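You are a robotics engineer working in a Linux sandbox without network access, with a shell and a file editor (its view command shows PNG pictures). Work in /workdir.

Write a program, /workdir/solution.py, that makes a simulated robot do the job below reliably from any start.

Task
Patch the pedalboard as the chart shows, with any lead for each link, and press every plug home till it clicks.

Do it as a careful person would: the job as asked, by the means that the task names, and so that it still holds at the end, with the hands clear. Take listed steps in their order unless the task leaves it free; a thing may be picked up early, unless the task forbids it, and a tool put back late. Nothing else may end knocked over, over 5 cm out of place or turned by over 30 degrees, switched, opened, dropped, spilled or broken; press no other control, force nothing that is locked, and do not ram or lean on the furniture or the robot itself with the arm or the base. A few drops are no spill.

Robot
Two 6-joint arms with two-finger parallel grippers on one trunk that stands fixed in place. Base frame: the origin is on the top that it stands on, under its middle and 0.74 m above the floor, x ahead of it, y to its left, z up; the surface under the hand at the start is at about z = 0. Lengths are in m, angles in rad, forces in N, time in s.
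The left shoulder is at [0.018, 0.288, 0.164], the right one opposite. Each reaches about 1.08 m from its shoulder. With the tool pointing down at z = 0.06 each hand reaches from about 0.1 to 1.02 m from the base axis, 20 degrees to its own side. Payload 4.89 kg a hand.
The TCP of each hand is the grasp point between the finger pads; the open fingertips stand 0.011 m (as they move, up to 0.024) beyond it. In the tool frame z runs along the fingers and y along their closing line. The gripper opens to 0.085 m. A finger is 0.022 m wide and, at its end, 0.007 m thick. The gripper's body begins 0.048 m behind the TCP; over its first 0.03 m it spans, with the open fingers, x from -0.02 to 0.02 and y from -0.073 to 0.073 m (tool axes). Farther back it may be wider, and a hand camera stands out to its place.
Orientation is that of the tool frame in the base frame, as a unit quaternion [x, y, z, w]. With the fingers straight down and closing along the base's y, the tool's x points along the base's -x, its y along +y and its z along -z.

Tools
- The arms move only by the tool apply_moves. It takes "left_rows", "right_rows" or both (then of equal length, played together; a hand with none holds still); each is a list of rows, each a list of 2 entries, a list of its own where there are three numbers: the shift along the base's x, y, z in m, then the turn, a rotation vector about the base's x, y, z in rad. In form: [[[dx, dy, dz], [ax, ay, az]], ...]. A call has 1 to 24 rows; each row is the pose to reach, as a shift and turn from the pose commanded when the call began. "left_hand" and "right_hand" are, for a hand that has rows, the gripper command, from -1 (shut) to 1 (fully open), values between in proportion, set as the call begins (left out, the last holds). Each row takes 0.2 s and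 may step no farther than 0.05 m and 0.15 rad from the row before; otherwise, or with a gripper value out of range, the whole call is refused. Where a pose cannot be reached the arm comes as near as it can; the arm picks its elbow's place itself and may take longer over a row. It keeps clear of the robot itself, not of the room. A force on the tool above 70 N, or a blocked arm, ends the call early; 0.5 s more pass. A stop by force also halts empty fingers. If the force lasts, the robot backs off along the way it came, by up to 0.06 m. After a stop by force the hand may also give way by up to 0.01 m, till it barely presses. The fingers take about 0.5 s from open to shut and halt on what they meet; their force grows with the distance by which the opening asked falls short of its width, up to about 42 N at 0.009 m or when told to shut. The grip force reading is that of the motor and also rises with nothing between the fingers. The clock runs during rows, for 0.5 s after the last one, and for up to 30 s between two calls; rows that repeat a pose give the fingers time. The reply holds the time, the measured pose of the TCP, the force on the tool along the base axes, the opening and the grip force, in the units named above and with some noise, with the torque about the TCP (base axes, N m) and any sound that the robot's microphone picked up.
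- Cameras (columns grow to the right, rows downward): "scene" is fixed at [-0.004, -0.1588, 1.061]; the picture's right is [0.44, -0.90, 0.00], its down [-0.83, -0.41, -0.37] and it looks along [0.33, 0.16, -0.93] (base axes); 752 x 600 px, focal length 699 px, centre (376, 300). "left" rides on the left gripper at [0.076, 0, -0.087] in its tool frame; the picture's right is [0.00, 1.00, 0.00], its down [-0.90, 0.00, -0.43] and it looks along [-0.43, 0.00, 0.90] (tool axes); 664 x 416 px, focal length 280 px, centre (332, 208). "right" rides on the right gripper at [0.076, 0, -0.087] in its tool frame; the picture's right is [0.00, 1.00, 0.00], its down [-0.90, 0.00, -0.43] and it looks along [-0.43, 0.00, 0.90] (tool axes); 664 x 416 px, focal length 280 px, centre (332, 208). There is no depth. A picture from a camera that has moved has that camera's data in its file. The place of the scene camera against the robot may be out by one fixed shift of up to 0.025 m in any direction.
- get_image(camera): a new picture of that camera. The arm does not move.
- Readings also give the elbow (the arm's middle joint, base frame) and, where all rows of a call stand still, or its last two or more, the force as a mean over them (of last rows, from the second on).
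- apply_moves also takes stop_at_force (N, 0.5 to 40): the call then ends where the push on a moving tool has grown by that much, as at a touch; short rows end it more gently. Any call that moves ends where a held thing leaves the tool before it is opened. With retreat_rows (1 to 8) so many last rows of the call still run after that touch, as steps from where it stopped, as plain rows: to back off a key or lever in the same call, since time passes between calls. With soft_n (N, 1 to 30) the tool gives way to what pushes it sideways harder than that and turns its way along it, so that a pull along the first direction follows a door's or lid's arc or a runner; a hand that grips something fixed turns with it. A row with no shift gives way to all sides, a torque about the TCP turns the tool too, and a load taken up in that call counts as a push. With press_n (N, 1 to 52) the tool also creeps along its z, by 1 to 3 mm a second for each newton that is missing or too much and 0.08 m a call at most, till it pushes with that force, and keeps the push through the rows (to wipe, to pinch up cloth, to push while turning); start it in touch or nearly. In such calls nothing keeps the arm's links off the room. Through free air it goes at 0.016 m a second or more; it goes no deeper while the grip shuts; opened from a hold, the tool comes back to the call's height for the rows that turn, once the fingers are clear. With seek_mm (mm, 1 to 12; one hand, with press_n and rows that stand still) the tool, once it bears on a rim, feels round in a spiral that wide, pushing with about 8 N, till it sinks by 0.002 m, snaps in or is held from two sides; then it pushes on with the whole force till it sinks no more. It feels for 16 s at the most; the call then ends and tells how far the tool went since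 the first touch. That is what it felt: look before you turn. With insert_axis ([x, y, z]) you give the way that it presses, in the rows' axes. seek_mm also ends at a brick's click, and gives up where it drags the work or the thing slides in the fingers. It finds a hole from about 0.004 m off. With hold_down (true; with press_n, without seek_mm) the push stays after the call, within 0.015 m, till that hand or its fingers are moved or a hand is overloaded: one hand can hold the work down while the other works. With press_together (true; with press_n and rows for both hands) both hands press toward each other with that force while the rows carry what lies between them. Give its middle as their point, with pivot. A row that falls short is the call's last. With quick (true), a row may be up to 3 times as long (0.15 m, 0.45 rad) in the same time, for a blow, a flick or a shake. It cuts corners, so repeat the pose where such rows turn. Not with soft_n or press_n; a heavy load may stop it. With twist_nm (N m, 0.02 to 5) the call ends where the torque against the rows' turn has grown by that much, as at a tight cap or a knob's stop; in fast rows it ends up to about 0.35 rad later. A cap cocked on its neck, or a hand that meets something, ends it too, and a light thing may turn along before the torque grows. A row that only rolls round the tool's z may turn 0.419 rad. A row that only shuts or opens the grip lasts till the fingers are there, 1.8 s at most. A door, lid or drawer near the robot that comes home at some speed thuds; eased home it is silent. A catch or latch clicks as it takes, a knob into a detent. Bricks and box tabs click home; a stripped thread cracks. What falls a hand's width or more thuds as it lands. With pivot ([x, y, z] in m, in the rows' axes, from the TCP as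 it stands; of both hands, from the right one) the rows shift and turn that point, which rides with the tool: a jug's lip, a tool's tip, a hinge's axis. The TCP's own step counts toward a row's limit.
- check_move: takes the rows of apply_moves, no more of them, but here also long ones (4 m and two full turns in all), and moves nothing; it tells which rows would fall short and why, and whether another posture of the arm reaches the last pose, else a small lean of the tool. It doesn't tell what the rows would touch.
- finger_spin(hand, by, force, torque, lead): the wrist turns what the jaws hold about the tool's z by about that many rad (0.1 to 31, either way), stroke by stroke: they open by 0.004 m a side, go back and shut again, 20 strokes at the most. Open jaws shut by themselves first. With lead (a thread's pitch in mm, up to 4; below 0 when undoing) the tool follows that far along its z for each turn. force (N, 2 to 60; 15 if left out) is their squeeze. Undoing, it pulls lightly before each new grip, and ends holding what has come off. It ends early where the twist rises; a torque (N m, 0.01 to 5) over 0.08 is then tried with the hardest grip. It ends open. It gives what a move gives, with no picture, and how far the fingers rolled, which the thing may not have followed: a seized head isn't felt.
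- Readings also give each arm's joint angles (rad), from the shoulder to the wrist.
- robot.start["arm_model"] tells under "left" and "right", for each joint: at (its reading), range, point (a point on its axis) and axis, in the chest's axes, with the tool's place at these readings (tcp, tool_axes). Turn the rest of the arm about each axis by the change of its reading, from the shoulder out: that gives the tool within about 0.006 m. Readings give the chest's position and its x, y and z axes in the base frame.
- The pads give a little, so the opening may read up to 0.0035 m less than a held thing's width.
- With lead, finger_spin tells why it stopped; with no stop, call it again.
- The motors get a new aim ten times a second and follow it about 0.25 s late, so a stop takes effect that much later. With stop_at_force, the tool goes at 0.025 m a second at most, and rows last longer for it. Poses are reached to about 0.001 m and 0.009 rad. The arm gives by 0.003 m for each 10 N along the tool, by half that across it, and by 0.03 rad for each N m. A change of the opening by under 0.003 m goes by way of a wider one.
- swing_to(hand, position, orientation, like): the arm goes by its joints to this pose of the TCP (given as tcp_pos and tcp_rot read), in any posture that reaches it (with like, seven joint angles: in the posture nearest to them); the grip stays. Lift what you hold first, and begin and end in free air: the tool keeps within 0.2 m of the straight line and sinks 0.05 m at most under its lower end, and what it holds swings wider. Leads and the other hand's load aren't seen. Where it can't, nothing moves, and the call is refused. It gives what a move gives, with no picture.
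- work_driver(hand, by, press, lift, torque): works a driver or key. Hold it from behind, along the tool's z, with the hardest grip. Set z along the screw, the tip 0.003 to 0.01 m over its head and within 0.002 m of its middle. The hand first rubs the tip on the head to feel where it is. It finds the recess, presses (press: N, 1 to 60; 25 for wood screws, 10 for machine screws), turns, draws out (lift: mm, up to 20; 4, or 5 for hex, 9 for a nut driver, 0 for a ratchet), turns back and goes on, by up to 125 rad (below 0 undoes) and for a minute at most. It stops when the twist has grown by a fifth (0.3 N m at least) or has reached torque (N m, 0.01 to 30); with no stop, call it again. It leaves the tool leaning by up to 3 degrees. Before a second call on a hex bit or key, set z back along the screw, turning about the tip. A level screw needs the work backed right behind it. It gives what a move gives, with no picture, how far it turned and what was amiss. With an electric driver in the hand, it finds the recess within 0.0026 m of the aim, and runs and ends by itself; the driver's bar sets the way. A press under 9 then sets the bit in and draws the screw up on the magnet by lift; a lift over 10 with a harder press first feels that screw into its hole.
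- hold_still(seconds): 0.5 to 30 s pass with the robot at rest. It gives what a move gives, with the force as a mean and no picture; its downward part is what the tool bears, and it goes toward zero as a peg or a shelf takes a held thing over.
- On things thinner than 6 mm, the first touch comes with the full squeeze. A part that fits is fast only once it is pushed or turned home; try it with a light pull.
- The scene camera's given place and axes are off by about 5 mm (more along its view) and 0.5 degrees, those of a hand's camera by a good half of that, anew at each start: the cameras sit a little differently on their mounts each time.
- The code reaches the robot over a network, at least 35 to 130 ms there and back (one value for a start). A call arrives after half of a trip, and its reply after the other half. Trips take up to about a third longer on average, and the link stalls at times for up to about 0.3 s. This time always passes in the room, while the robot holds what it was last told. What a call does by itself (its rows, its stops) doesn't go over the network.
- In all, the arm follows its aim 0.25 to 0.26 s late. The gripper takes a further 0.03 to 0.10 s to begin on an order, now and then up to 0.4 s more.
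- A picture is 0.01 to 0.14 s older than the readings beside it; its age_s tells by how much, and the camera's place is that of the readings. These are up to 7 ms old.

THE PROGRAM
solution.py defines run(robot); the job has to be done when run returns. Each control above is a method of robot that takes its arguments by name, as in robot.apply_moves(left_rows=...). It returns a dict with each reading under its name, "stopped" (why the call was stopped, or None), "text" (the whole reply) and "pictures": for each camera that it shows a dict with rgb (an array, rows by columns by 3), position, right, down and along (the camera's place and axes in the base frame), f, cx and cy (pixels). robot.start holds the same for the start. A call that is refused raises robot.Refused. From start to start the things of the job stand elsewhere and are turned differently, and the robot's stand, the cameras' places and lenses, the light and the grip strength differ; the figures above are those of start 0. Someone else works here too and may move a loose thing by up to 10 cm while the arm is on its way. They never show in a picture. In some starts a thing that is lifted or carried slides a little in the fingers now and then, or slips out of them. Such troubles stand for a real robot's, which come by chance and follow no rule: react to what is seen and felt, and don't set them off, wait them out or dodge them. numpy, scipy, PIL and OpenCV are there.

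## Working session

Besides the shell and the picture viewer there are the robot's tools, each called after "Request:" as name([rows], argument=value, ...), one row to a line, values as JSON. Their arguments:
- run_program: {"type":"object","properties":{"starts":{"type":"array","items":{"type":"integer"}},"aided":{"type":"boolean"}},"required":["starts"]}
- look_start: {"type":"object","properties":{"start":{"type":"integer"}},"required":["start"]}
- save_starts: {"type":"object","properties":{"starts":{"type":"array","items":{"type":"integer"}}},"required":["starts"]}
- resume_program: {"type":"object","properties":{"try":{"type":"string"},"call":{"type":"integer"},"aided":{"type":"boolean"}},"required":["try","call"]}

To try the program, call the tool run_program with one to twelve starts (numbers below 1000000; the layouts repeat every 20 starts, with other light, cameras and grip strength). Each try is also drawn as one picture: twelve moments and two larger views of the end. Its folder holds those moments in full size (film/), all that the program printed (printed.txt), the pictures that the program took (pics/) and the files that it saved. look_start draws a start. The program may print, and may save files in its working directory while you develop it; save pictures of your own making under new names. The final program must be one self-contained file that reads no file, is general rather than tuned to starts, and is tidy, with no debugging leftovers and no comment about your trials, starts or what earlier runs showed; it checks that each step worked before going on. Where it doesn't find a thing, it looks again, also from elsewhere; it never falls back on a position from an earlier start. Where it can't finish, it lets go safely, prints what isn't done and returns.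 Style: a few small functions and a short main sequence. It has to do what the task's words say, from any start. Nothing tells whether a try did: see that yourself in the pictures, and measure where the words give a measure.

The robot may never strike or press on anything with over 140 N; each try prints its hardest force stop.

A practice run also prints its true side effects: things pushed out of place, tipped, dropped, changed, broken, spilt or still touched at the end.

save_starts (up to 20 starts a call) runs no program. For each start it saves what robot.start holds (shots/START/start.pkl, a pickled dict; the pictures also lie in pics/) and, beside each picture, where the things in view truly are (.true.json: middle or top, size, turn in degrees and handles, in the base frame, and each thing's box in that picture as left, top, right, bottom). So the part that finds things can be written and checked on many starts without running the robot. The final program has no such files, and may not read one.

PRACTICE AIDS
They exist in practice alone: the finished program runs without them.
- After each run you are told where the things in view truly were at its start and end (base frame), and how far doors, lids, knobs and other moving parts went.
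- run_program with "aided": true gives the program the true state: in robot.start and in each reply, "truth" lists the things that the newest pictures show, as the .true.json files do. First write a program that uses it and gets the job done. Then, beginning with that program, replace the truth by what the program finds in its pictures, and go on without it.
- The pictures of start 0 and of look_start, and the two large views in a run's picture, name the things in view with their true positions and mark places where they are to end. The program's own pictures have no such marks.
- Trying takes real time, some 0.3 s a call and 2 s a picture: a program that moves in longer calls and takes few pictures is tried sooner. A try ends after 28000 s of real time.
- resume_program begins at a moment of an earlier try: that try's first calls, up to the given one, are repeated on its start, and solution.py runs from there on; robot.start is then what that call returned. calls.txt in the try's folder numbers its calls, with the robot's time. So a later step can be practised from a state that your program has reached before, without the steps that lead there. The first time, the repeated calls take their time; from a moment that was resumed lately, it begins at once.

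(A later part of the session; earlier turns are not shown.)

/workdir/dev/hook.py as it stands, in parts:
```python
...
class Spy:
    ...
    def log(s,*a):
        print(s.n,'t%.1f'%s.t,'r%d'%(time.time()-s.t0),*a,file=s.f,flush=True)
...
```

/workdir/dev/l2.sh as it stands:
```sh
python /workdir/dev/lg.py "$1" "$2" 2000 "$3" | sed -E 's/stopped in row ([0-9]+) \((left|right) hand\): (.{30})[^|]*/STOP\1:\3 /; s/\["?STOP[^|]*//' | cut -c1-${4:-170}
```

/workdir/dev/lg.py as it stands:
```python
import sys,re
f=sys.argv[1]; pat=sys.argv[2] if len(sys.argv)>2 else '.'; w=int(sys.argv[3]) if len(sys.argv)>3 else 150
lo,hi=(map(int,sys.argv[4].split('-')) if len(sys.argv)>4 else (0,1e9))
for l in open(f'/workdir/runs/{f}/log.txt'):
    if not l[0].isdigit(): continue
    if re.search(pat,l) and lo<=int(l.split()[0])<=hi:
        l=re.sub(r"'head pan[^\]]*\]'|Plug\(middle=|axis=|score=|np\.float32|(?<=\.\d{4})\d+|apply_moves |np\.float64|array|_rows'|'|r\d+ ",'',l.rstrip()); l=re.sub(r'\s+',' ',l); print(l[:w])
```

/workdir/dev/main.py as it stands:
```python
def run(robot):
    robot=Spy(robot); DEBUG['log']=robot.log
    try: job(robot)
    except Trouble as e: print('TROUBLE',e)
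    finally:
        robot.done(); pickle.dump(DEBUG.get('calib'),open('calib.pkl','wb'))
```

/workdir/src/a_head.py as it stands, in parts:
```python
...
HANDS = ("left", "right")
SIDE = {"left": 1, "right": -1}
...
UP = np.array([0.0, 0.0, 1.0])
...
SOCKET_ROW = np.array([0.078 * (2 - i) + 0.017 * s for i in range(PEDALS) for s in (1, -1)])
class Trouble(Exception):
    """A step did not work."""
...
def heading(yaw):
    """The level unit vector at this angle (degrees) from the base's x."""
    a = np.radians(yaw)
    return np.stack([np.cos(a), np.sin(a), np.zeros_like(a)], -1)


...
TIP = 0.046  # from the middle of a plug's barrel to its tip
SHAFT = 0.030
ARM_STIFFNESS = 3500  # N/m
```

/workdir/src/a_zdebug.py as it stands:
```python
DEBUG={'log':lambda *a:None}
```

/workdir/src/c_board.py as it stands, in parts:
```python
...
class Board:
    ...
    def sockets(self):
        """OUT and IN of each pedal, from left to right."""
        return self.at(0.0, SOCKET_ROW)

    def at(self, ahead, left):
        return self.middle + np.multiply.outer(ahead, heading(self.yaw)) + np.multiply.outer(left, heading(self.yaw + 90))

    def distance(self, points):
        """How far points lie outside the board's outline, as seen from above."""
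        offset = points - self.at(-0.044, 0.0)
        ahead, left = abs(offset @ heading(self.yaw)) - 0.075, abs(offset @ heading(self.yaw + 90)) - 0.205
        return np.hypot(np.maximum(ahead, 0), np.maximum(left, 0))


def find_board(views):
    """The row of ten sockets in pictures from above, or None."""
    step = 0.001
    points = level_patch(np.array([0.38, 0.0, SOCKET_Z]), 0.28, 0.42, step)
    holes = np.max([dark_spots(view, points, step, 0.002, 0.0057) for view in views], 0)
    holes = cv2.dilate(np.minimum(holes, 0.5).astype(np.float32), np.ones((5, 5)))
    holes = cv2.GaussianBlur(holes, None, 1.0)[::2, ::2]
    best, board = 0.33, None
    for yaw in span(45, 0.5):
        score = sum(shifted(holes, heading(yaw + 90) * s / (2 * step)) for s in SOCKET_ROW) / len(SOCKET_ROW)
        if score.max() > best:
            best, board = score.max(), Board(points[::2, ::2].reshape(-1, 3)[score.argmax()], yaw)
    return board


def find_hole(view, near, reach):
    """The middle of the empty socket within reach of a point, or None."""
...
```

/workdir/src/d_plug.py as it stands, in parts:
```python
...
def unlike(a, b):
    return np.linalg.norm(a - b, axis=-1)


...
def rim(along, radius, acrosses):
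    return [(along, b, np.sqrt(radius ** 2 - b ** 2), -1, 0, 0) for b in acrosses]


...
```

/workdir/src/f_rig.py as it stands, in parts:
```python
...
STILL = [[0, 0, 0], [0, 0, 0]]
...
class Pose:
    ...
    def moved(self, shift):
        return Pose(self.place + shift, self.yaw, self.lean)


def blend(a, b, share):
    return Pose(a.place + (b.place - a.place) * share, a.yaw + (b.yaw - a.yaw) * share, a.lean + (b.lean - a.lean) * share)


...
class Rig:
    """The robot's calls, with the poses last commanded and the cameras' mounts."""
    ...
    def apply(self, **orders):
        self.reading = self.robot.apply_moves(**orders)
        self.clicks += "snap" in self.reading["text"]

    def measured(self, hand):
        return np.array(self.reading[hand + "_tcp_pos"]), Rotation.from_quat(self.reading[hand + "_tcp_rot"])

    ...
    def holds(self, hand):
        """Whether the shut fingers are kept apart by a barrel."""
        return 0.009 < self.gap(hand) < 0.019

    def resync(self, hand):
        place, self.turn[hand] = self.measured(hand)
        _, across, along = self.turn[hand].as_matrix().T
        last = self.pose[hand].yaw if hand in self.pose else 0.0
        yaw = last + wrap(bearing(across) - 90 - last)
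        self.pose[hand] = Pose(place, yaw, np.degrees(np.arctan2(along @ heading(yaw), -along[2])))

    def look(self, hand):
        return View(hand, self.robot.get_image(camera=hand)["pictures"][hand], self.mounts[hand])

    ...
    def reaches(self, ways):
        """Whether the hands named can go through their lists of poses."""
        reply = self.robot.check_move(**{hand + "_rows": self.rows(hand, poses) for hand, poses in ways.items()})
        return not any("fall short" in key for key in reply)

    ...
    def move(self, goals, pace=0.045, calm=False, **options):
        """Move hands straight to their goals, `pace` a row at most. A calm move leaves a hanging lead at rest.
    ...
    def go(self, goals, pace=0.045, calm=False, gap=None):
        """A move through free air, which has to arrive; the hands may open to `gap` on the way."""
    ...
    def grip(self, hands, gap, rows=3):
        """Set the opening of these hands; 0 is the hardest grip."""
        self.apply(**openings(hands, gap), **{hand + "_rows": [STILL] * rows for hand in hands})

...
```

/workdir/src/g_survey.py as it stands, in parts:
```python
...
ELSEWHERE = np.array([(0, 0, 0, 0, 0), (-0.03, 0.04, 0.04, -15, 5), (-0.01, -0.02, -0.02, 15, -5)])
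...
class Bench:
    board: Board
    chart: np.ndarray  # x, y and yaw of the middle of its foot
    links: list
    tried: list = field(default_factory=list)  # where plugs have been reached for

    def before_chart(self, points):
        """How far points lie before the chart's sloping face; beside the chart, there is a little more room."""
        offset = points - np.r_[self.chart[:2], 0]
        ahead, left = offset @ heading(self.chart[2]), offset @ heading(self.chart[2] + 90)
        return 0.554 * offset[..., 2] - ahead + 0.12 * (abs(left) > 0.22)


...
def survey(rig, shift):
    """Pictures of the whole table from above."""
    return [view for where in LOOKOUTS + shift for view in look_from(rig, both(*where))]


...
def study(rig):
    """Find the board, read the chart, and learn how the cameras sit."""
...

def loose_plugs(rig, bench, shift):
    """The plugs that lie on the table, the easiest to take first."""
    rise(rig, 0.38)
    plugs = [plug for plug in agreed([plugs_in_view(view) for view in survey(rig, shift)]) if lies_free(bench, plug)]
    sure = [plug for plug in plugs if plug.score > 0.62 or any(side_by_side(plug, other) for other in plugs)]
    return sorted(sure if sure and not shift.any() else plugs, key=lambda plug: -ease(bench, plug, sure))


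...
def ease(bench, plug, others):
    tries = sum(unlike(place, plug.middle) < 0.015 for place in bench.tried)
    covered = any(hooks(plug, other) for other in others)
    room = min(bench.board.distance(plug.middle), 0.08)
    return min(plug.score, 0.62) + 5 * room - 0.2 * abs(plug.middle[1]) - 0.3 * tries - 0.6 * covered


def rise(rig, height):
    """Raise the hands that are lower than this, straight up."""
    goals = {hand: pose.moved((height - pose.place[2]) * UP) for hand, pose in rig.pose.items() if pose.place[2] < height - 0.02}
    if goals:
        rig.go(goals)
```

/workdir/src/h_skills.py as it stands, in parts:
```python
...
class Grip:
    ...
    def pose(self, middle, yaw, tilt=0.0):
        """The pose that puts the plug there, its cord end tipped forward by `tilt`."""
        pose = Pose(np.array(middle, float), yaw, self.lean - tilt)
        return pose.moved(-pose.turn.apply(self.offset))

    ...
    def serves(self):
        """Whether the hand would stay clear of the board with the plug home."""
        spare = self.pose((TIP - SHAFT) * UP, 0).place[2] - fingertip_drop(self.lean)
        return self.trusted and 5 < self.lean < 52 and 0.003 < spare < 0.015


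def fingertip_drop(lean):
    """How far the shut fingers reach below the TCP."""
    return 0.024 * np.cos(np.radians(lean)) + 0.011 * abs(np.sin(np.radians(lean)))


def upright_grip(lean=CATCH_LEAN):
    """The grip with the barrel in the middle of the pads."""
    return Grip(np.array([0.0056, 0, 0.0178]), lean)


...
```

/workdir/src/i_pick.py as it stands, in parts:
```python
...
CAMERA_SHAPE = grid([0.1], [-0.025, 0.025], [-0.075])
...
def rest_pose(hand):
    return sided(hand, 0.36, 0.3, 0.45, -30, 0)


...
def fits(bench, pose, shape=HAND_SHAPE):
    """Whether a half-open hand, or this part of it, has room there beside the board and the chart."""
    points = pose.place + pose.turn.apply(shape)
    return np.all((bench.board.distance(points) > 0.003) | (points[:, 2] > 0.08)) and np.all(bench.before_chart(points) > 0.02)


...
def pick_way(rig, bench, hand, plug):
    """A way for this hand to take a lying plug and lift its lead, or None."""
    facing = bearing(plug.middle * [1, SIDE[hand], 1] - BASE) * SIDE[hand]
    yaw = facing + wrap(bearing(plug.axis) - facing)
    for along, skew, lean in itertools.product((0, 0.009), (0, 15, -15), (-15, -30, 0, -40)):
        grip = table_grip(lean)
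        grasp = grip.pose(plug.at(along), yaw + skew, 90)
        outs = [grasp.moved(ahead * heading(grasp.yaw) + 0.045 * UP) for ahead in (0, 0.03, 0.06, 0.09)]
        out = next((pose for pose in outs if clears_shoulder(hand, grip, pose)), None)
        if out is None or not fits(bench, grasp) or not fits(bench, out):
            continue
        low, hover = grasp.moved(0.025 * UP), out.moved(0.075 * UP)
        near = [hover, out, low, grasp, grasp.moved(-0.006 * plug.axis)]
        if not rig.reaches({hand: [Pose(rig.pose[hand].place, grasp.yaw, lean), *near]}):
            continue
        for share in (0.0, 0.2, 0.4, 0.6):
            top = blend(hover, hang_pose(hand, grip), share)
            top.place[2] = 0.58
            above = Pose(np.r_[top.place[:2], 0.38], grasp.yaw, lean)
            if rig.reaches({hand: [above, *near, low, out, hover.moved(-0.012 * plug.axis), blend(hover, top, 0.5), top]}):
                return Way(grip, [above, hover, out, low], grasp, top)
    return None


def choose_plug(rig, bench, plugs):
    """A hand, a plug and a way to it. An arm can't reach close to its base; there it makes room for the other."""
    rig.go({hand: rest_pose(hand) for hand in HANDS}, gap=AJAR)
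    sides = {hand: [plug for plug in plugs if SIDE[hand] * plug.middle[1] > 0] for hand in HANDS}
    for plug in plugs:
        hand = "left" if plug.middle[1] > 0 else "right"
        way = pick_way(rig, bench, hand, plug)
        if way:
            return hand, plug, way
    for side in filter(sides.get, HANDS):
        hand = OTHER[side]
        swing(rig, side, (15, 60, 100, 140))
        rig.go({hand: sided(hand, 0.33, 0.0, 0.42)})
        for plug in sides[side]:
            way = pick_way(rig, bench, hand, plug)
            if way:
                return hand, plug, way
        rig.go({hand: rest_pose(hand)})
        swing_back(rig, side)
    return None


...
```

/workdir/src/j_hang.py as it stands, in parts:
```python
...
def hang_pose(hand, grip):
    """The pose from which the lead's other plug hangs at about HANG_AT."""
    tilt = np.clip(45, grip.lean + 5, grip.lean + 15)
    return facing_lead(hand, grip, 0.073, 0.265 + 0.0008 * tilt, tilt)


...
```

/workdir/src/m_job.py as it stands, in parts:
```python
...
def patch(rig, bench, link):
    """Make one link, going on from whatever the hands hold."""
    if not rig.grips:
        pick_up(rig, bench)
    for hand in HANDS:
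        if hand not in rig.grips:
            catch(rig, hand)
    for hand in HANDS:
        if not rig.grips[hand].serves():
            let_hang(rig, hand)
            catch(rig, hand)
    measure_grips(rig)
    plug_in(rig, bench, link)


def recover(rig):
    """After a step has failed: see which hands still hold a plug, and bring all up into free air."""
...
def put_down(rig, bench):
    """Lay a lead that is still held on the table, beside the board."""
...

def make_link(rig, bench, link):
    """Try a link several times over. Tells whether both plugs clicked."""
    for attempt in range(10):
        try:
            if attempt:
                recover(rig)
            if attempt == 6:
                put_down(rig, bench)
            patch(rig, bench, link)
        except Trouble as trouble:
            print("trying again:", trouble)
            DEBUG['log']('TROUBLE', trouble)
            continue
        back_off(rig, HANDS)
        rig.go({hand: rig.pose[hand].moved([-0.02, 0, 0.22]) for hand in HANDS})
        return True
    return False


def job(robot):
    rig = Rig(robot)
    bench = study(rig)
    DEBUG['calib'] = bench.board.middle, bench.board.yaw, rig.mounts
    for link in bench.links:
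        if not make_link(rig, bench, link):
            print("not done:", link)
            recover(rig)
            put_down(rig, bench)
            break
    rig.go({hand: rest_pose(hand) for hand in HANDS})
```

```bash
cd /workdir && export OMP_NUM_THREADS=1 OPENBLAS_NUM_THREADS=1 && cp -r src dev/src_027 && cat > src/k_plug.py <<'E'
# ---------------------------------------------------------------- plugging in

@dataclass
class Aim:
    """The socket for a hand's plug, and the hand's grip and heading there."""
    socket: np.ndarray
    grip: Grip
    yaw: float

    def over(self, height):
        """The pose that holds the plug upright with its tip this high over the socket."""
        return self.grip.pose(self.socket + (TIP + height) * UP, self.yaw)


def drawn_back(pose):
    return pose.moved(-0.06 * pose.turn.apply(UP))


def clears_neighbours(bench, pose):
    """Whether shut fingers there stay clear of the plugs that are in."""
    offsets = bench.board.sockets[bench.filled] - pose.place
    ahead, left = offsets @ heading(pose.yaw), offsets @ heading(pose.yaw + 90)
    return not np.any((-0.028 < ahead) & (ahead < 0.031) & (abs(left) < 0.026))


def choose_aims(rig, bench, link):
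    """Headings at which both hands reach their sockets: a little inward, or outward where a hand's own base is near."""
    pairs = [pair for pair in itertools.product(range(-60, 76, 15), repeat=2) if 0 <= sum(pair) <= 60]
    for inward in sorted(pairs, key=lambda pair: np.linalg.norm(np.array(pair) - 16) + 0.3 * abs(sum(pair) - 32)):
        aims = {hand: Aim(bench.board.sockets[socket], rig.grips[hand], bench.board.yaw - SIDE[hand] * angle)
                for hand, socket, angle in zip(HANDS, sorted(link), inward)}
        ways = {}
        for hand, aim in aims.items():
            home = aim.over(-SHAFT)
            if fits(bench, home, CAMERA_SHAPE) and clears_neighbours(bench, home):
                ways[hand] = [aim.over(0.2), aim.over(0.03), home.moved(-0.012 * UP), drawn_back(home), drawn_back(home).moved(0.22 * UP)]
        if len(ways) == 2 and rig.reaches(ways):
            DEBUG['log']('inward', inward)
            return aims
    max(rig.grips.values(), key=lambda grip: grip.lean).trusted = False
    raise Trouble("the sockets are out of reach with these grips")


def sweep_in(rig, bench, aims):
    """Bring the plugs over their sockets from the robot's side, which lays the cords there over toward the chart."""
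    ahead = heading(bench.board.yaw)

    def ways(backs):
        return {hand: [aim.over(height).moved(shift * ahead) for height, shift in [(0.2, -back), (0.035, -back), (0.035, 0.025), (0.03, 0)]]
                for (hand, aim), back in zip(aims.items(), backs)}

    choices = sorted(itertools.product((0.05, 0.025, 0), repeat=2), key=sum, reverse=True)
    backs = next((backs for backs in choices if rig.reaches(ways(backs))), (0, 0))
    DEBUG['log']('backs', backs)
    for poses in zip(*ways(backs).values()):
        rig.go(dict(zip(aims, poses)), pace=0.03)


def check_sockets(rig, aims):
    """Aim at the sockets as the hands' cameras show them now."""
    holes = {hand: find_hole(rig.look(hand), aim.socket, 0.008) for hand, aim in aims.items()}
    DEBUG['log']('holes', *[None if hole is None else ((hole - aims[hand].socket)[:2] * 1000).round(1) for hand, hole in holes.items()])
    if all(hole is None for hole in holes.values()):
        raise Trouble("the sockets are not where they were")
    for hand, hole in holes.items():
        if hole is not None:
            aims[hand].socket = hole


def depth_in(rig, hand, aim):
    """How far the tip of the plug in this hand is below its socket's mouth."""
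    return aim.socket[2] - aim.grip.plug(*rig.measured(hand)).at(-TIP)[2]


def enter(rig, hand, aim):
    """Guide a plug's tip into its socket, feeling round for it if it meets the rim."""
    if not rig.holds(hand):
        raise Trouble("a plug has slipped out of the fingers")
    rig.go({hand: aim.over(0.004)}, pace=0.01)
    rig.resync(hand)
    rig.go({hand: aim.over(0.003)})
    rig.move({hand: aim.over(-0.012)}, pace=0.003, stop_at_force=8)
    DEBUG['log']('depth', depth_in(rig, hand, aim))
    if depth_in(rig, hand, aim) < 0.006:
        rig.apply(**{hand + "_rows": [STILL] * 3}, press_n=10, seek_mm=5, insert_axis=[0, 0, -1])
        rig.resync(hand)
        DEBUG['log']('sought depth', depth_in(rig, hand, aim))
    if depth_in(rig, hand, aim) < 0.006:
        raise Trouble("a plug did not enter its socket")


def press(rig, hand, aim, force):
    """Push a plug down with this force; then ease off, so that the arm doesn't spring down when the fingers open."""
    travel = max(SHAFT - depth_in(rig, hand, aim), 0) + force / ARM_STIFFNESS
    rig.move({hand: rig.pose[hand].moved(-travel * UP)}, pace=0.004, stop_at_force=force)
    DEBUG['log']('home depth', depth_in(rig, hand, aim), rig.clicks)
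    push = rig.reading[hand + "_ft_force"][2]
    rig.move({hand: rig.pose[hand].moved(max(push - 3, 0) / ARM_STIFFNESS * UP)})
    rig.resync(hand)


def shake_free(rig, hand, aim, turn):
    """Half lift a plug and turn it in its socket, to free a cord that is caught under it or the fingers."""
    plug = aim.grip.plug(*rig.measured(hand))
    lifted = plug.middle + max(depth_in(rig, hand, aim) - 0.01, 0) * UP
    rig.move({hand: aim.grip.pose(lifted, aim.yaw + turn)}, pace=0.004, stop_at_force=10)


def press_home(rig, hand, aim):
    """Press a plug till it clicks, and once more, as the click may come before it is seated. Tells whether it clicked."""
    clicks = rig.clicks
    for force, turn in [(28, 0), (36, 0), (36, 10), (40, -10), (40, 0)]:
        if force > 28 and rig.clicks == clicks:
            shake_free(rig, hand, aim, turn)
        press(rig, hand, aim, force)
        if rig.clicks > clicks:
            press(rig, hand, aim, 22)
            if depth_in(rig, hand, aim) > SHAFT - 0.002:
                break
    return rig.clicks > clicks


def draw_out(rig):
    """Lift both plugs out and back from under any cord, gently in case one is fast. Tells whether they came free."""
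    steps = (lambda pose: pose.moved(0.04 * UP), drawn_back, lambda pose: pose.moved(0.08 * UP))
    return all(rig.move({hand: step(rig.pose[hand]) for hand in HANDS}, pace=0.01, stop_at_force=12) for step in steps)


def back_off(rig):
    """Let go of the plugs: open the fingers a little, draw them back along the tool, and rise."""
    rig.grips.clear()
    rig.grip(HANDS, 0.025)
    rig.move({hand: drawn_back(rig.pose[hand]) for hand in HANDS}, pace=0.015)
    rig.move({hand: rig.pose[hand].moved([-0.02, 0, 0.22]) for hand in HANDS})


def plug_in(rig, bench, link):
    """Put in both plugs and let go. Tells whether both clicked; a plug that has clicked is never pulled out again."""
    aims = choose_aims(rig, bench, link)
    sweep_in(rig, bench, aims)
    check_sockets(rig, aims)
    cords_over = [sum(min(made) < socket < max(made) for made in bench.made) for socket in sorted(link)]
    first, second = HANDS[::-1] if cords_over[1] > cords_over[0] else HANDS
    try:
        enter(rig, first, aims[first])
        enter(rig, second, aims[second])
        if not press_home(rig, first, aims[first]):
            raise Trouble("a plug did not click")
    except Trouble:
        if draw_out(rig):
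            raise
        home = False
    else:
        home = press_home(rig, second, aims[second])
    back_off(rig)
    return home


E
python - <<'E'
def sub(f,a,b):
    s=open(f).read(); assert s.count(a)==1,(f,a,s.count(a)); open(f,'w').write(s.replace(a,b))
sub('src/h_skills.py','np.array([0.0056, 0, 0.0178])','np.array([0.0035, 0, 0.0192])')
sub('src/h_skills.py','''        """Whether the hand would stay clear of the board with the plug home."""
        spare = self.pose((TIP - SHAFT) * UP, 0).place[2] - fingertip_drop(self.lean)
        return self.trusted and 5 < self.lean < 52 and 0.003 < spare < 0.015
''','''        """Whether the barrel lies well within the pads, and the hand would stay clear of the board with the plug home."""
        ahead, _, height = self.pose((TIP - SHAFT) * UP, 0).place
        return self.trusted and 5 < self.lean < 52 and -0.017 < ahead < 0.002 and 0.003 < height - fingertip_drop(self.lean) < 0.015
''')
sub('src/g_survey.py','''    tried: list = field(default_factory=list)  # where plugs have been reached for
''','''    made: list = field(default_factory=list)  # the links whose plugs have clicked
    tried: list = field(default_factory=list)  # where plugs have been reached for

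    @property
    def filled(self):
        return [socket for link in self.made for socket in link]
''')
sub('src/g_survey.py','''def loose_plugs(''','''def follow_board(rig, bench):
    """Look whether the board has been moved, by its empty sockets."""
    rise(rig, 0.38)
    board = find_board(survey(rig, ELSEWHERE[0])[2:], np.delete(SOCKET_ROW, bench.filled))
    DEBUG['log']('board', board, bench.board)
    if board and unlike(board.sockets, bench.board.sockets).max() > 0.006:
        bench.board = board


def loose_plugs(''')
sub('src/g_survey.py','''    room = min(bench.board.distance(plug.middle), 0.08)
    return min(plug.score, 0.62) + 5 * room - 0.2 * abs(plug.middle[1]) - 0.3 * tries - 0.6 * covered
''','''    crowded = any(0 < unlike(plug.middle, other.middle) < 0.036 for other in others)
    room = min(bench.board.distance(plug.middle), 0.08)
    return min(plug.score, 0.62) + 5 * room - 0.2 * abs(plug.middle[1]) - 0.3 * tries - 0.6 * covered - 0.25 * crowded
''')
sub('src/c_board.py','''def find_board(views):
    """The row of ten sockets in pictures from above, or None."""''','''def find_board(views, row=SOCKET_ROW):
    """The board, by the row of its empty sockets in pictures from above; or None."""''')
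sub('src/c_board.py','for s in SOCKET_ROW) / len(SOCKET_ROW)','for s in row) / len(row)')
sub('src/i_pick.py','''        for share in (0.0, 0.2, 0.4, 0.6):
            top = blend(hover, hang_pose(hand, grip), share)
            top.place[2] = 0.58
''','''        for share, height in [(0.0, 0.58), (0.2, 0.58), (0.4, 0.58), (0.6, 0.58), (0.6, 0.5)]:
            top = blend(hover, hang_pose(hand, grip), share)
            top.place[2] = height
''')
sub('src/i_pick.py','''        way = pick_way(rig, bench, hand, plug)
        if way is None:
            break
        if unlike(plug.middle, expected.middle) < 0.02 and plug.axis @ expected.axis > 0.9:
            return way
''','''        shift = unlike(plug.at(-TIP), expected.at(-TIP)) + unlike(plug.middle, expected.middle)
        way = pick_way(rig, bench, hand, plug) or (way if shift < 0.012 else None)
        if way is None:
            break
        if shift < 0.04:
            return way
''')
s=open('src/m_job.py').read()
a=s.index('def make_link')
s=s[:a].replace('    plug_in(rig, bench, link)\n','    return plug_in(rig, bench, link)\n').replace('"""Make one link, going on from whatever the hands hold."""','"""Make one link, going on from whatever the hands hold. Tells whether both plugs clicked."""')+'''def make_link(rig, bench, link):
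    """Try a link several times over, now and then starting afresh. Tells whether both plugs clicked."""
    for attempt in range(12):
        try:
            if attempt:
                recover(rig)
            if attempt in (5, 9):
                put_down(rig, bench)
                follow_board(rig, bench)
            return patch(rig, bench, link)
        except Trouble as trouble:
            print("trying again:", trouble)
            DEBUG['log']('TROUBLE', trouble)
    return False


def job(robot):
    rig = Rig(robot)
    bench = study(rig)
    DEBUG['calib'] = bench.board.middle, bench.board.yaw, rig.mounts
    for link in bench.links:
        if not make_link(rig, bench, link):
            print("not done:", link)
            recover(rig)
            put_down(rig, bench)
            break
        bench.made.append(link)
    rig.go({hand: rest_pose(hand) for hand in HANDS})


'''
open('src/m_job.py','w').write(s)
E
cat > dev/st.py <<'E'
import re,glob,sys,numpy as np
for d in sorted(glob.glob('/workdir/runs/'+sys.argv[1]),key=lambda d:(d.split('/')[-1][:3],int(d.split('start')[1]))):
    L=[l for l in open(d+'/log.txt').read().split('\n') if l[:1].isdigit()]
    W=[l.split() for l in L]
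    tag=lambda t:[w[4:] for w in W if w[3]==t]
    leans=[ '/'.join(str(round(float(x))) for x in re.findall(r'lean=(?:np.float64\()?(-?[\d.]+)',l)) or 'None' for l,w in zip(L,W) if w[3]=='grips']
    force=lambda names,neg=False:sorted([(round(np.linalg.norm(eval(m[1]))),w[0],w[3]) for l,w in zip(L,W) if (w[3] in names)!=neg for m in re.finditer(r'F(\[[^\]]*\])',l)])[::-1]
    dep=[float(w[1]) for w in tag('home')]
    print(d.split('/')[-1],'leans',*leans,'seeks',len(tag('sought')),'shakes',len(tag('shake_free')),'depth %.1f-%.1f'%(min(dep,default=0)*1e3,max(dep,default=0)*1e3),len(dep),'backs',*[''.join(w).replace('0.0','') for w in tag('backs')],'nohole',sum(w.count('None') for w in tag('holes')))
    print('   ',*['%s@%s:%s'%o for o in force(['press'],True)[:4]],'|',*[w[0]+' '+' '.join(w[4:])[:50]+';' for w in W if w[3]=='TROUBLE'])
E
sh dev/mk.sh dev/main.py
```

```text
(no output)
```

Request:
run_program(starts=[133,134,130,129,131,120])

```text
start 133: the program ran to its end; ended at 597 s after 461 calls; force stops 0; side effects: none; picture: runs/029_start133/film.png
truly, at the start (base frame, m): red patch lead middle [0.387, 0.372, 0.003]; yellow patch lead middle [0.265, 0.285, 0.003]; yellow jack plug middle [0.151, 0.324, 0.007], turned -98.0 degrees; yellow jack plug middle [0.144, 0.28, 0.007], turned -98.0 degrees; purple patch lead middle [0.234, -0.21, 0.003]; grey patch lead middle [0.283, -0.318, 0.003]; grey jack plug middle [0.192, -0.239, 0.007], turned -119.0 degrees; grey jack plug middle [0.169, -0.276, 0.007], turned -122.0 degrees; pink patch lead middle [0.323, -0.352, 0.005]; pink jack plug middle [0.202, -0.365, 0.007], turned -78.0 degrees; pink jack plug middle [0.214, -0.404, 0.007], turned -73.0 degrees; patch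 chart middle [0.525, 0.034, 0.133], turned -82.0 degrees; pedalboard middle [0.274, 0.022, 0.039], turned -90.0 degrees
truly, at the end (base frame, m): red patch lead middle [0.312, -0.023, 0.104]; red jack plug middle [0.32, -0.117, 0.071], turned -24.0 degrees; red jack plug middle [0.318, 0.083, 0.071], turned 176.0 degrees; yellow patch lead middle [0.367, 0.056, 0.142]; yellow jack plug middle [0.317, 0.161, 0.071], turned -160.0 degrees; yellow jack plug middle [0.319, -0.039, 0.071], turned -40.0 degrees; purple patch lead middle [0.367, 0.099, 0.142]; purple jack plug middle [0.317, 0.195, 0.071], turned 176.0 degrees; purple jack plug middle [0.319, 0.005, 0.071], turned 8.0 degrees; grey patch lead middle [0.367, 0.026, 0.142]; grey jack plug middle [0.318, 0.117, 0.071], turned -142.0 degrees; grey jack plug middle [0.319, -0.073, 0.071], turned -18.0 degrees; pink patch lead middle [0.36, -0.055, 0.156]; pink jack plug middle [0.32, -0.151, 0.071], turned 17.0 degrees; pink jack plug middle [0.318, 0.039, 0.071], turned -166.0 degrees
trying again: a plug sits badly in the fingers

start 134: the program ran to its end; ended at 667 s after 621 calls; force stops 0; side effects: none; picture: runs/029_start134/film.png
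truly, at the start (base frame, m): red patch lead middle [0.327, 0.397, 0.003]; red jack plug middle [0.231, 0.472, 0.007], turned -118.0 degrees; yellow patch lead middle [0.202, 0.216, 0.003]; yellow jack plug middle [0.113, 0.299, 0.007], turned -123.0 degrees; yellow jack plug middle [0.09, 0.262, 0.007], turned -123.0 degrees; purple patch lead middle [0.206, -0.193, 0.003]; purple jack plug middle [0.097, -0.14, 0.007], turned -106.0 degrees; purple jack plug middle [0.085, -0.182, 0.007], turned -106.0 degrees; grey patch lead middle [0.451, -0.311, 0.003]; grey jack plug middle [0.352, -0.242, 0.007], turned -114.0 degrees; grey jack plug middle [0.334, -0.282, 0.007], turned -114.0 degrees; pink patch lead middle [0.186, -0.326, 0.003]; pink jack plug middle [0.097, -0.244, 0.007], turned -122.0 degrees; pink jack plug middle [0.074, -0.281, 0.007], turned -122.0 degrees; valve shield middle [0.37, 0.65, 0.029], turned -90.0 degrees; valve shield middle [0.37, 0.588, 0.029], turned -90.0 degrees
truly, at the end (base frame, m): red patch lead middle [0.341, 0.101, 0.17]; red jack plug middle [0.31, 0.007, 0.071], turned -2.0 degrees; red jack plug middle [0.315, 0.197, 0.071], turned -160.0 degrees; yellow patch lead middle [0.349, 0.153, 0.154]; yellow jack plug middle [0.311, 0.041, 0.071], turned 25.0 degrees; yellow jack plug middle [0.316, 0.241, 0.071], turned -140.0 degrees; purple patch lead middle [0.338, 0.024, 0.17]; purple jack plug middle [0.308, -0.07, 0.071], turned 10.0 degrees; purple jack plug middle [0.313, 0.12, 0.071], turned -165.0 degrees; grey patch lead middle [0.341, 0.066, 0.167]; grey jack plug middle [0.309, -0.037, 0.071], turned 13.0 degrees; grey jack plug middle [0.314, 0.163, 0.071], turned -149.0 degrees; pink patch lead middle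 [0.34, 0.179, 0.173]; pink jack plug middle [0.316, 0.275, 0.071], turned -134.0 degrees; pink jack plug middle [0.312, 0.085, 0.071], turned -28.0 degrees
trying again: a plug sits badly in the fingers

start 130: the program ran to its end; ended at 630 s after 475 calls; force stops 0; side effects: none; picture: runs/029_start130/film.png
truly, at the start (base frame, m): red patch lead middle [0.316, 0.444, 0.003]; red jack plug middle [0.199, 0.476, 0.007], turned -95.0 degrees; red jack plug middle [0.196, 0.433, 0.007], turned -95.0 degrees; yellow patch lead middle [0.432, 0.369, 0.003]; yellow jack plug middle [0.312, 0.389, 0.007], turned -89.0 degrees; yellow jack plug middle [0.313, 0.345, 0.007], turned -89.0 degrees; purple patch lead middle [0.302, -0.203, 0.003]; purple jack plug middle [0.193, -0.149, 0.007], turned -106.0 degrees; purple jack plug middle [0.181, -0.191, 0.007], turned -106.0 degrees; grey patch lead middle [0.541, -0.259, 0.005]; grey jack plug middle [0.42, -0.246, 0.007], turned -85.0 degrees; grey jack plug middle [0.425, -0.291, 0.007], turned -85.0 degrees; pink patch lead middle [0.466, -0.325, 0.003]; pink jack plug middle [0.355, -0.355, 0.007], turned -60.0 degrees; pink jack plug middle [0.364, -0.399, 0.007], turned -63.0 degrees; patch chart middle [0.647, 0.067, 0.133], turned -92.0 degrees
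truly, at the end (base frame, m): red patch lead middle [0.36, 0.168, 0.173]; red jack plug middle [0.364, 0.074, 0.071], turned -8.0 degrees; red jack plug middle [0.377, 0.263, 0.071], turned -169.0 degrees; yellow patch lead middle [0.415, 0.119, 0.146]; yellow jack plug middle [0.375, 0.229, 0.071], turned 179.0 degrees; yellow jack plug middle [0.361, 0.03, 0.071], turned -24.0 degrees; purple patch lead middle [0.406, 0.05, 0.151]; purple jack plug middle [0.369, 0.152, 0.071], turned -145.0 degrees; purple jack plug middle [0.355, -0.048, 0.071], turned -5.0 degrees; grey patch lead middle [0.405, 0.01, 0.153]; grey jack plug middle [0.353, -0.082, 0.071], turned -2.0 degrees; grey jack plug middle [0.366, 0.108, 0.071], turned -146.0 degrees; pink patch lead middle [0.407, 0.095, 0.156]; pink jack plug middle [0.358, -0.004, 0.071], turned 6.0 degrees; pink jack plug middle [0.371, 0.186, 0.071], turned -150.0 degrees
trying again: a plug sits badly in the fingers

start 129: the program ran to its end; ended at 685 s after 572 calls; force stops 0; side effects: none; picture: runs/029_start129/film.png
truly, at the start (base frame, m): red patch lead middle [0.437, 0.316, 0.003]; red jack plug middle [0.318, 0.343, 0.007], turned -92.0 degrees; red jack plug middle [0.316, 0.3, 0.007], turned -92.0 degrees; yellow patch lead middle [0.275, 0.281, 0.003]; yellow jack plug middle [0.153, 0.282, 0.007], turned -80.0 degrees; yellow jack plug middle [0.161, 0.239, 0.007], turned -80.0 degrees; purple patch lead middle [0.231, -0.275, 0.003]; purple jack plug middle [0.112, -0.256, 0.007], turned -91.0 degrees; purple jack plug middle [0.112, -0.3, 0.007], turned -91.0 degrees; grey patch lead middle [0.306, -0.37, 0.003]; grey jack plug middle [0.202, -0.309, 0.007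], turned -110.0 degrees; grey jack plug middle [0.187, -0.351, 0.007], turned -110.0 degrees; pink patch lead middle [0.42, -0.449, 0.003]; pink jack plug middle [0.3, -0.466, 0.007], turned -72.0 degrees; pink jack plug middle [0.314, -0.507, 0.007], turned -72.0 degrees; patch chart middle [0.472, 0.001, 0.133], turned -91.0 degrees
truly, at the end (base frame, m): red patch lead middle [0.259, -0.105, 0.106]; red jack plug middle [0.242, -0.188, 0.071], turned -46.0 degrees; red jack plug middle [0.261, 0.001, 0.071], turned 172.0 degrees; yellow patch lead middle [0.305, -0.066, 0.136]; yellow jack plug middle [0.266, 0.045, 0.071], turned -168.0 degrees; yellow jack plug middle [0.246, -0.154, 0.071], turned -59.0 degrees; purple patch lead middle [0.265, 0.06, 0.175]; purple jack plug middle [0.258, -0.033, 0.071], turned 0.0 degrees; purple jack plug middle [0.277, 0.156, 0.071], turned -169.0 degrees; grey patch lead middle [0.311, -0.018, 0.137]; grey jack plug middle [0.269, 0.078, 0.071], turned -144.0 degrees; grey jack plug middle [0.25, -0.111, 0.071], turned -24.0 degrees; pink patch lead middle [0.271, 0.023, 0.17]; pink jack plug middle [0.254, -0.077, 0.071], turned 3.0 degrees; pink jack plug middle [0.274, 0.122, 0.071], turned -165.0 degrees; valve shield middle [0.37, 0.426, 0.029], turned -90.0 degrees
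trying again: the plug is not where it was seen, or not in reach
trying again: a plug sits badly in the fingers

start 131: the program ran to its end; ended at 627 s after 493 calls; force stops 0; side effects: none; picture: runs/029_start131/film.png
truly, at the start (base frame, m): red patch lead middle [0.382, 0.333, 0.003]; red jack plug middle [0.263, 0.356, 0.007], turned -90.0 degrees; red jack plug middle [0.263, 0.312, 0.007], turned -90.0 degrees; yellow patch lead middle [0.256, 0.251, 0.003]; yellow jack plug middle [0.137, 0.273, 0.007], turned -90.0 degrees; yellow jack plug middle [0.137, 0.229, 0.007], turned -90.0 degrees; purple patch lead middle [0.228, -0.321, 0.003]; purple jack plug middle [0.119, -0.268, 0.007], turned -106.0 degrees; purple jack plug middle [0.107, -0.31, 0.007], turned -106.0 degrees; grey patch lead middle [0.336, -0.309, 0.004]; grey jack plug middle [0.217, -0.331, 0.008], turned -67.0 degrees; grey jack plug middle [0.233, -0.373, 0.007], turned -69.0 degrees; pink patch lead middle [0.306, -0.527, 0.003]; pink jack plug middle [0.203, -0.464, 0.007], turned -111.0 degrees; pink jack plug middle [0.187, -0.505, 0.007], turned -111.0 degrees; patch chart middle [0.561, 0.021, 0.133], turned -91.0 degrees
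truly, at the end (base frame, m): red patch lead middle [0.276, -0.079, 0.098]; red jack plug middle [0.298, -0.169, 0.071], turned -28.0 degrees; red jack plug middle [0.254, 0.016, 0.071], turned -167.0 degrees; yellow patch lead middle [0.311, 0.009, 0.132]; yellow jack plug middle [0.236, 0.092, 0.071], turned -148.0 degrees; yellow jack plug middle [0.28, -0.093, 0.071], turned -29.0 degrees; purple patch lead middle [0.289, 0.085, 0.141]; purple jack plug middle [0.218, 0.168, 0.071], turned -166.0 degrees; purple jack plug middle [0.262, -0.016, 0.071], turned -15.0 degrees; grey patch lead middle [0.281, -0.034, 0.101]; grey jack plug middle [0.29, -0.135, 0.071], turned 0.0 degrees; grey jack plug middle [0.244, 0.059, 0.071], turned -147.0 degrees; pink patch lead middle [0.254, 0.035, 0.144]; pink jack plug middle [0.272, -0.06, 0.072], turned 20.0 degrees; pink jack plug middle [0.226, 0.135, 0.071], turned -145.0 degrees; valve shield middle [0.37, 0.426, 0.029], turned -90.0 degrees

start 120: the program ran to its end; ended at 621 s after 498 calls; force stops 0; side effects: none; picture: runs/029_start120/film.png
truly, at the start (base frame, m): red patch lead middle [0.165, 0.269, 0.003]; red jack plug middle [0.048, 0.238, 0.007], turned -86.0 degrees; yellow patch lead middle [0.323, 0.365, 0.003]; yellow jack plug middle [0.203, 0.346, 0.007], turned -71.0 degrees; yellow jack plug middle [0.217, 0.305, 0.007], turned -71.0 degrees; purple patch lead middle [0.213, -0.181, 0.003]; purple jack plug middle [0.093, -0.167, 0.007], turned -86.0 degrees; purple jack plug middle [0.095, -0.211, 0.007], turned -86.0 degrees; grey patch lead middle [0.268, -0.302, 0.003]; grey jack plug middle [0.151, -0.272, 0.007], turned -94.0 degrees; grey jack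 plug middle [0.148, -0.316, 0.007], turned -94.0 degrees; pink patch lead middle [0.346, -0.429, 0.003]; pink jack plug middle [0.225, -0.418, 0.007], turned -85.0 degrees; pink jack plug middle [0.229, -0.462, 0.007], turned -85.0 degrees; patch chart middle [0.515, -0.052, 0.133], turned -90.0 degrees; red t-shirt middle [0.268, -0.804, 0.026]
truly, at the end (base frame, m): red patch lead middle [0.311, 0.136, 0.159]; red jack plug middle [0.27, 0.224, 0.072], turned -90.0 degrees; red jack plug middle [0.274, 0.034, 0.071], turned 16.0 degrees; yellow patch lead middle [0.327, -0.032, 0.138]; yellow jack plug middle [0.273, 0.068, 0.071], turned -165.0 degrees; yellow jack plug middle [0.276, -0.122, 0.071], turned -57.0 degrees; purple patch lead middle [0.295, 0.106, 0.148]; purple jack plug middle [0.275, -0.011, 0.071], turned 23.0 degrees; purple jack plug middle [0.271, 0.189, 0.071], turned -125.0 degrees; grey patch lead middle [0.324, 0.054, 0.139]; grey jack plug middle [0.272, 0.146, 0.071], turned -139.0 degrees; grey jack plug middle [0.275, -0.044, 0.071], turned -11.0 degrees; pink patch lead middle [0.285, 0.016, 0.158]; pink jack plug middle [0.276, -0.088, 0.071], turned 6.0 degrees; pink jack plug middle [0.272, 0.112, 0.071], turned -157.0 degrees
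```

```bash
cd /workdir && export OMP_NUM_THREADS=1 OPENBLAS_NUM_THREADS=1 && python dev/st.py '029_*' | cut -c1-230; for s in 133 134 130 129; do sh dev/l2.sh 029_start$s 'grips \{|TROUBLE| lean ' 0-700 230 | grep -B4 'TROUBLE a plug'; done;  sh dev/l2.sh 029_start129 ' loose | hover |TROUBLE' 0-700 230 | grep -B2 -A2 'TROUBLE the'
```

```text
029_start120 leans 26/39 31/32 33/26 30/31 33/30 seeks 0 shakes 0 depth 29.7-31.4 20 backs (5,5) (5,5) (5,5) (5,5) (5,5) nohole 0
    7@495:back_off 6@377:back_off 5@486:enter 5@483:enter |
029_start129 leans 39/30 28/33 37/26 37/23 30/40 38/32 seeks 1 shakes 1 depth 27.8-31.0 21 backs (5,5) (5,5) (5,5) (5,5) (5,5) nohole 0
    7@439:shake_free 5@557:enter 5@347:enter 4@569:back_off | 250 the plug is not where it was seen, or not in reach; 316 a plug sits badly in the fingers;
029_start130 leans 31/36 31/29 35/40 32/33 27/19 31/31 seeks 2 shakes 0 depth 30.0-30.6 20 backs (5,5) (5,5) (5,5) (5,5) (5,5) nohole 0
    5@93:enter 5@472:back_off 5@369:enter 5@174:enter | 324 a plug sits badly in the fingers;
029_start131 leans 38/30 37/39 26/33 33/40 30/34 seeks 1 shakes 4 depth 26.7-30.8 24 backs (5,5) (5,5) (5,5) (5,5) (5,5) nohole 0
    10@369:shake_free 5@372:shake_free 5@274:enter 4@97:enter |
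029_start133 leans 30/32 32/30 33/26 24/33 38/33 22/33 seeks 2 shakes 0 depth 28.4-30.7 20 backs (5,5) (5,5) (5,5) (5,5) (5,5) nohole 0
    5@449:enter 5@263:enter 4@351:enter 3@92:enter | 415 a plug sits badly in the fingers;
029_start134 leans 29/35 32/33 41/30 38/37 31/32 27/36 seeks 1 shakes 0 depth 29.8-31.6 20 backs (5,5) (5,5) (5,5) (5,5) (5,5) nohole 0
    6@446:back_off 5@618:back_off 5@606:enter 5@434:enter | 557 a plug sits badly in the fingers;
395 t505.1 lean 0.9 -3.2 -2.2 33.0 -0.4325 ([ 0.2817, -0.0147, 0.27 ]), ([0.0674, 0.0361, 0.9971]), (0.7009))
406 t524.0 lean -9.7 0.4 -0.6 33.0 1.7265 ([0.2779, 0.0097, 0.2864]), ([ 0.2297, -0.0635, 0.9712]), (0.7174))
409 t527.7 lean 0.4 0.5 0.0 33.0 1.6125 ([0.2778, 0.0101, 0.2864]), ([ 0.2217, -0.0622, 0.9731]), (0.7000))
415 t536.7 grips {left: Grip(offset=([ 0.0185, -0.0026, 0.009 ]), lean=(38.2499), trusted=True), right: Grip(offset=([ 0.0046, -0.0004, 0.0201]), lean=(33.0000), trusted=True)}
415 t536.7 TROUBLE a plug sits badly in the fingers
537 t574.6 lean -7.4 -0.1 -2.3 33.0 0.9084 ([ 0.2766, -0.0023, 0.2784]), ([ 0.0476, -0.0026, 0.9989]), (0.6662))
540 t578.0 lean -1.2 -0.1 0.2 33.0 -0.0149 ([ 0.2761, -0.0034, 0.2787]), ([ 0.0414, -0.0174, 0.999 ]), (0.6892))
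551 t596.0 lean -5.5 0.2 -1.1 33.0 -0.3891 ([0.2788, 0.0011, 0.2841]), ([0.2087, 0.0936, 0.9735]), (0.6947))
557 t604.8 grips {left: Grip(offset=([ 0.0132, -0.0004, 0.0142]), lean=(30.8), trusted=True), right: Grip(offset=([ 0.0044, -0.0001, 0.0185]), lean=(32.45), trusted=True)}
557 t604.8 TROUBLE a plug sits badly in the fingers
304 t405.2 lean -4.2 1.5 -3.1 33.0 -0.0426 ([0.279 , 0.0018, 0.2746]), ([ 0.032 , -0.0141, 0.9994]), (0.7425))
315 t423.8 lean -10.5 -1.9 0.4 33.0 -1.8000 ([ 0.2769, -0.0152, 0.281 ]), ([0.2075, 0.119 , 0.971 ]), (0.7079))
318 t427.7 lean -5.5 -3.2 -0.1 33.0 -1.6421 ([ 0.2736, -0.0106, 0.2809]), ([0.2052, 0.1152, 0.9719]), (0.6977))
324 t437.1 grips {left: Grip(offset=([0.0117, 0.0001, 0.0139]), lean=(31.9000), trusted=True), right: Grip(offset=([ 0.0135, -0.0002, 0.0168]), lean=(32.6), trusted=True)}
324 t437.1 TROUBLE a plug sits badly in the fingers
296 t350.8 lean 7.8 -5.3 0.9 33.0 1.4859 ([ 0.2778, -0.002 , 0.2809]), ([ 0.0627, -0.0021, 0.998 ]), (0.6697))
299 t354.2 lean -1.7 -5.1 0.4 37.2159 -0.1162 ([ 0.2774, -0.0004, 0.2813]), ([0.0534, 0.0243, 0.9983]), (0.6626))
310 t371.0 lean -1.6 0.0 -2.7 33.9631 -6.4673 ([ 0.2733, -0.0033, 0.2876]), ([ 0.2885, -0.2335, 0.9286]), (0.6770))
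316 t380.0 grips {left: Grip(offset=([0.0044, 0.0004, 0.021 ]), lean=(37.3000), trusted=True), right: Grip(offset=([ 0.0066, -0.0003, 0.0253]), lean=(26.0999), trusted=True)}
316 t380.0 TROUBLE a plug sits badly in the fingers
226 t277.1 loose [ 0.211 -0.31 ] -22 0.76 [ 0.309 -0.461] 18 0.79 [ 0.322 -0.503] 18 0.76 [ 0.198 -0.352] -21 0.74 [ 0.121 -0.298] 0 0.57 [ 0.121 -0.254] 0 0.60
233 t290.5 hover ([ 0.2113, -0.3101, 0.007 ]), ([ 0.9239, -0.3827, 0. ]), (0.7635)) [([ 0.2112, -0.3143, 0.007 ]), ([ 0.9382, -0.3461, 0. ]), (0.5641)), ([ 0.1947, -0.351 , 0.007 ]), ([ 0.9469, -0.3214, 0. ]), (0.5583)), ([ 0.1213
250 t290.5 TROUBLE the plug is not where it was seen, or not in reach
263 t303.7 loose [ 0.194 -0.352] -19 0.73 [ 0.31 -0.462] 21 0.76 [ 0.323 -0.502] 18 0.74 [ 0.213 -0.311] -23 0.74 [ 0.121 -0.298] 0 0.58 [ 0.122 -0.255] 0 0.56
272 t317.8 hover ([ 0.1943, -0.3515, 0.007 ]), ([ 0.9426, -0.3338, 0. ]), (0.7309)) [([ 0.2077, -0.3127, 0.007 ]), ([ 0.9426, -0.3338, 0. ]), (0.5507)), ([ 0.1213, -0.2578, 0.007 ]), ([ 0.9979, -0.0654, 0. ]), (0.5487)), ([ 0.194 
```

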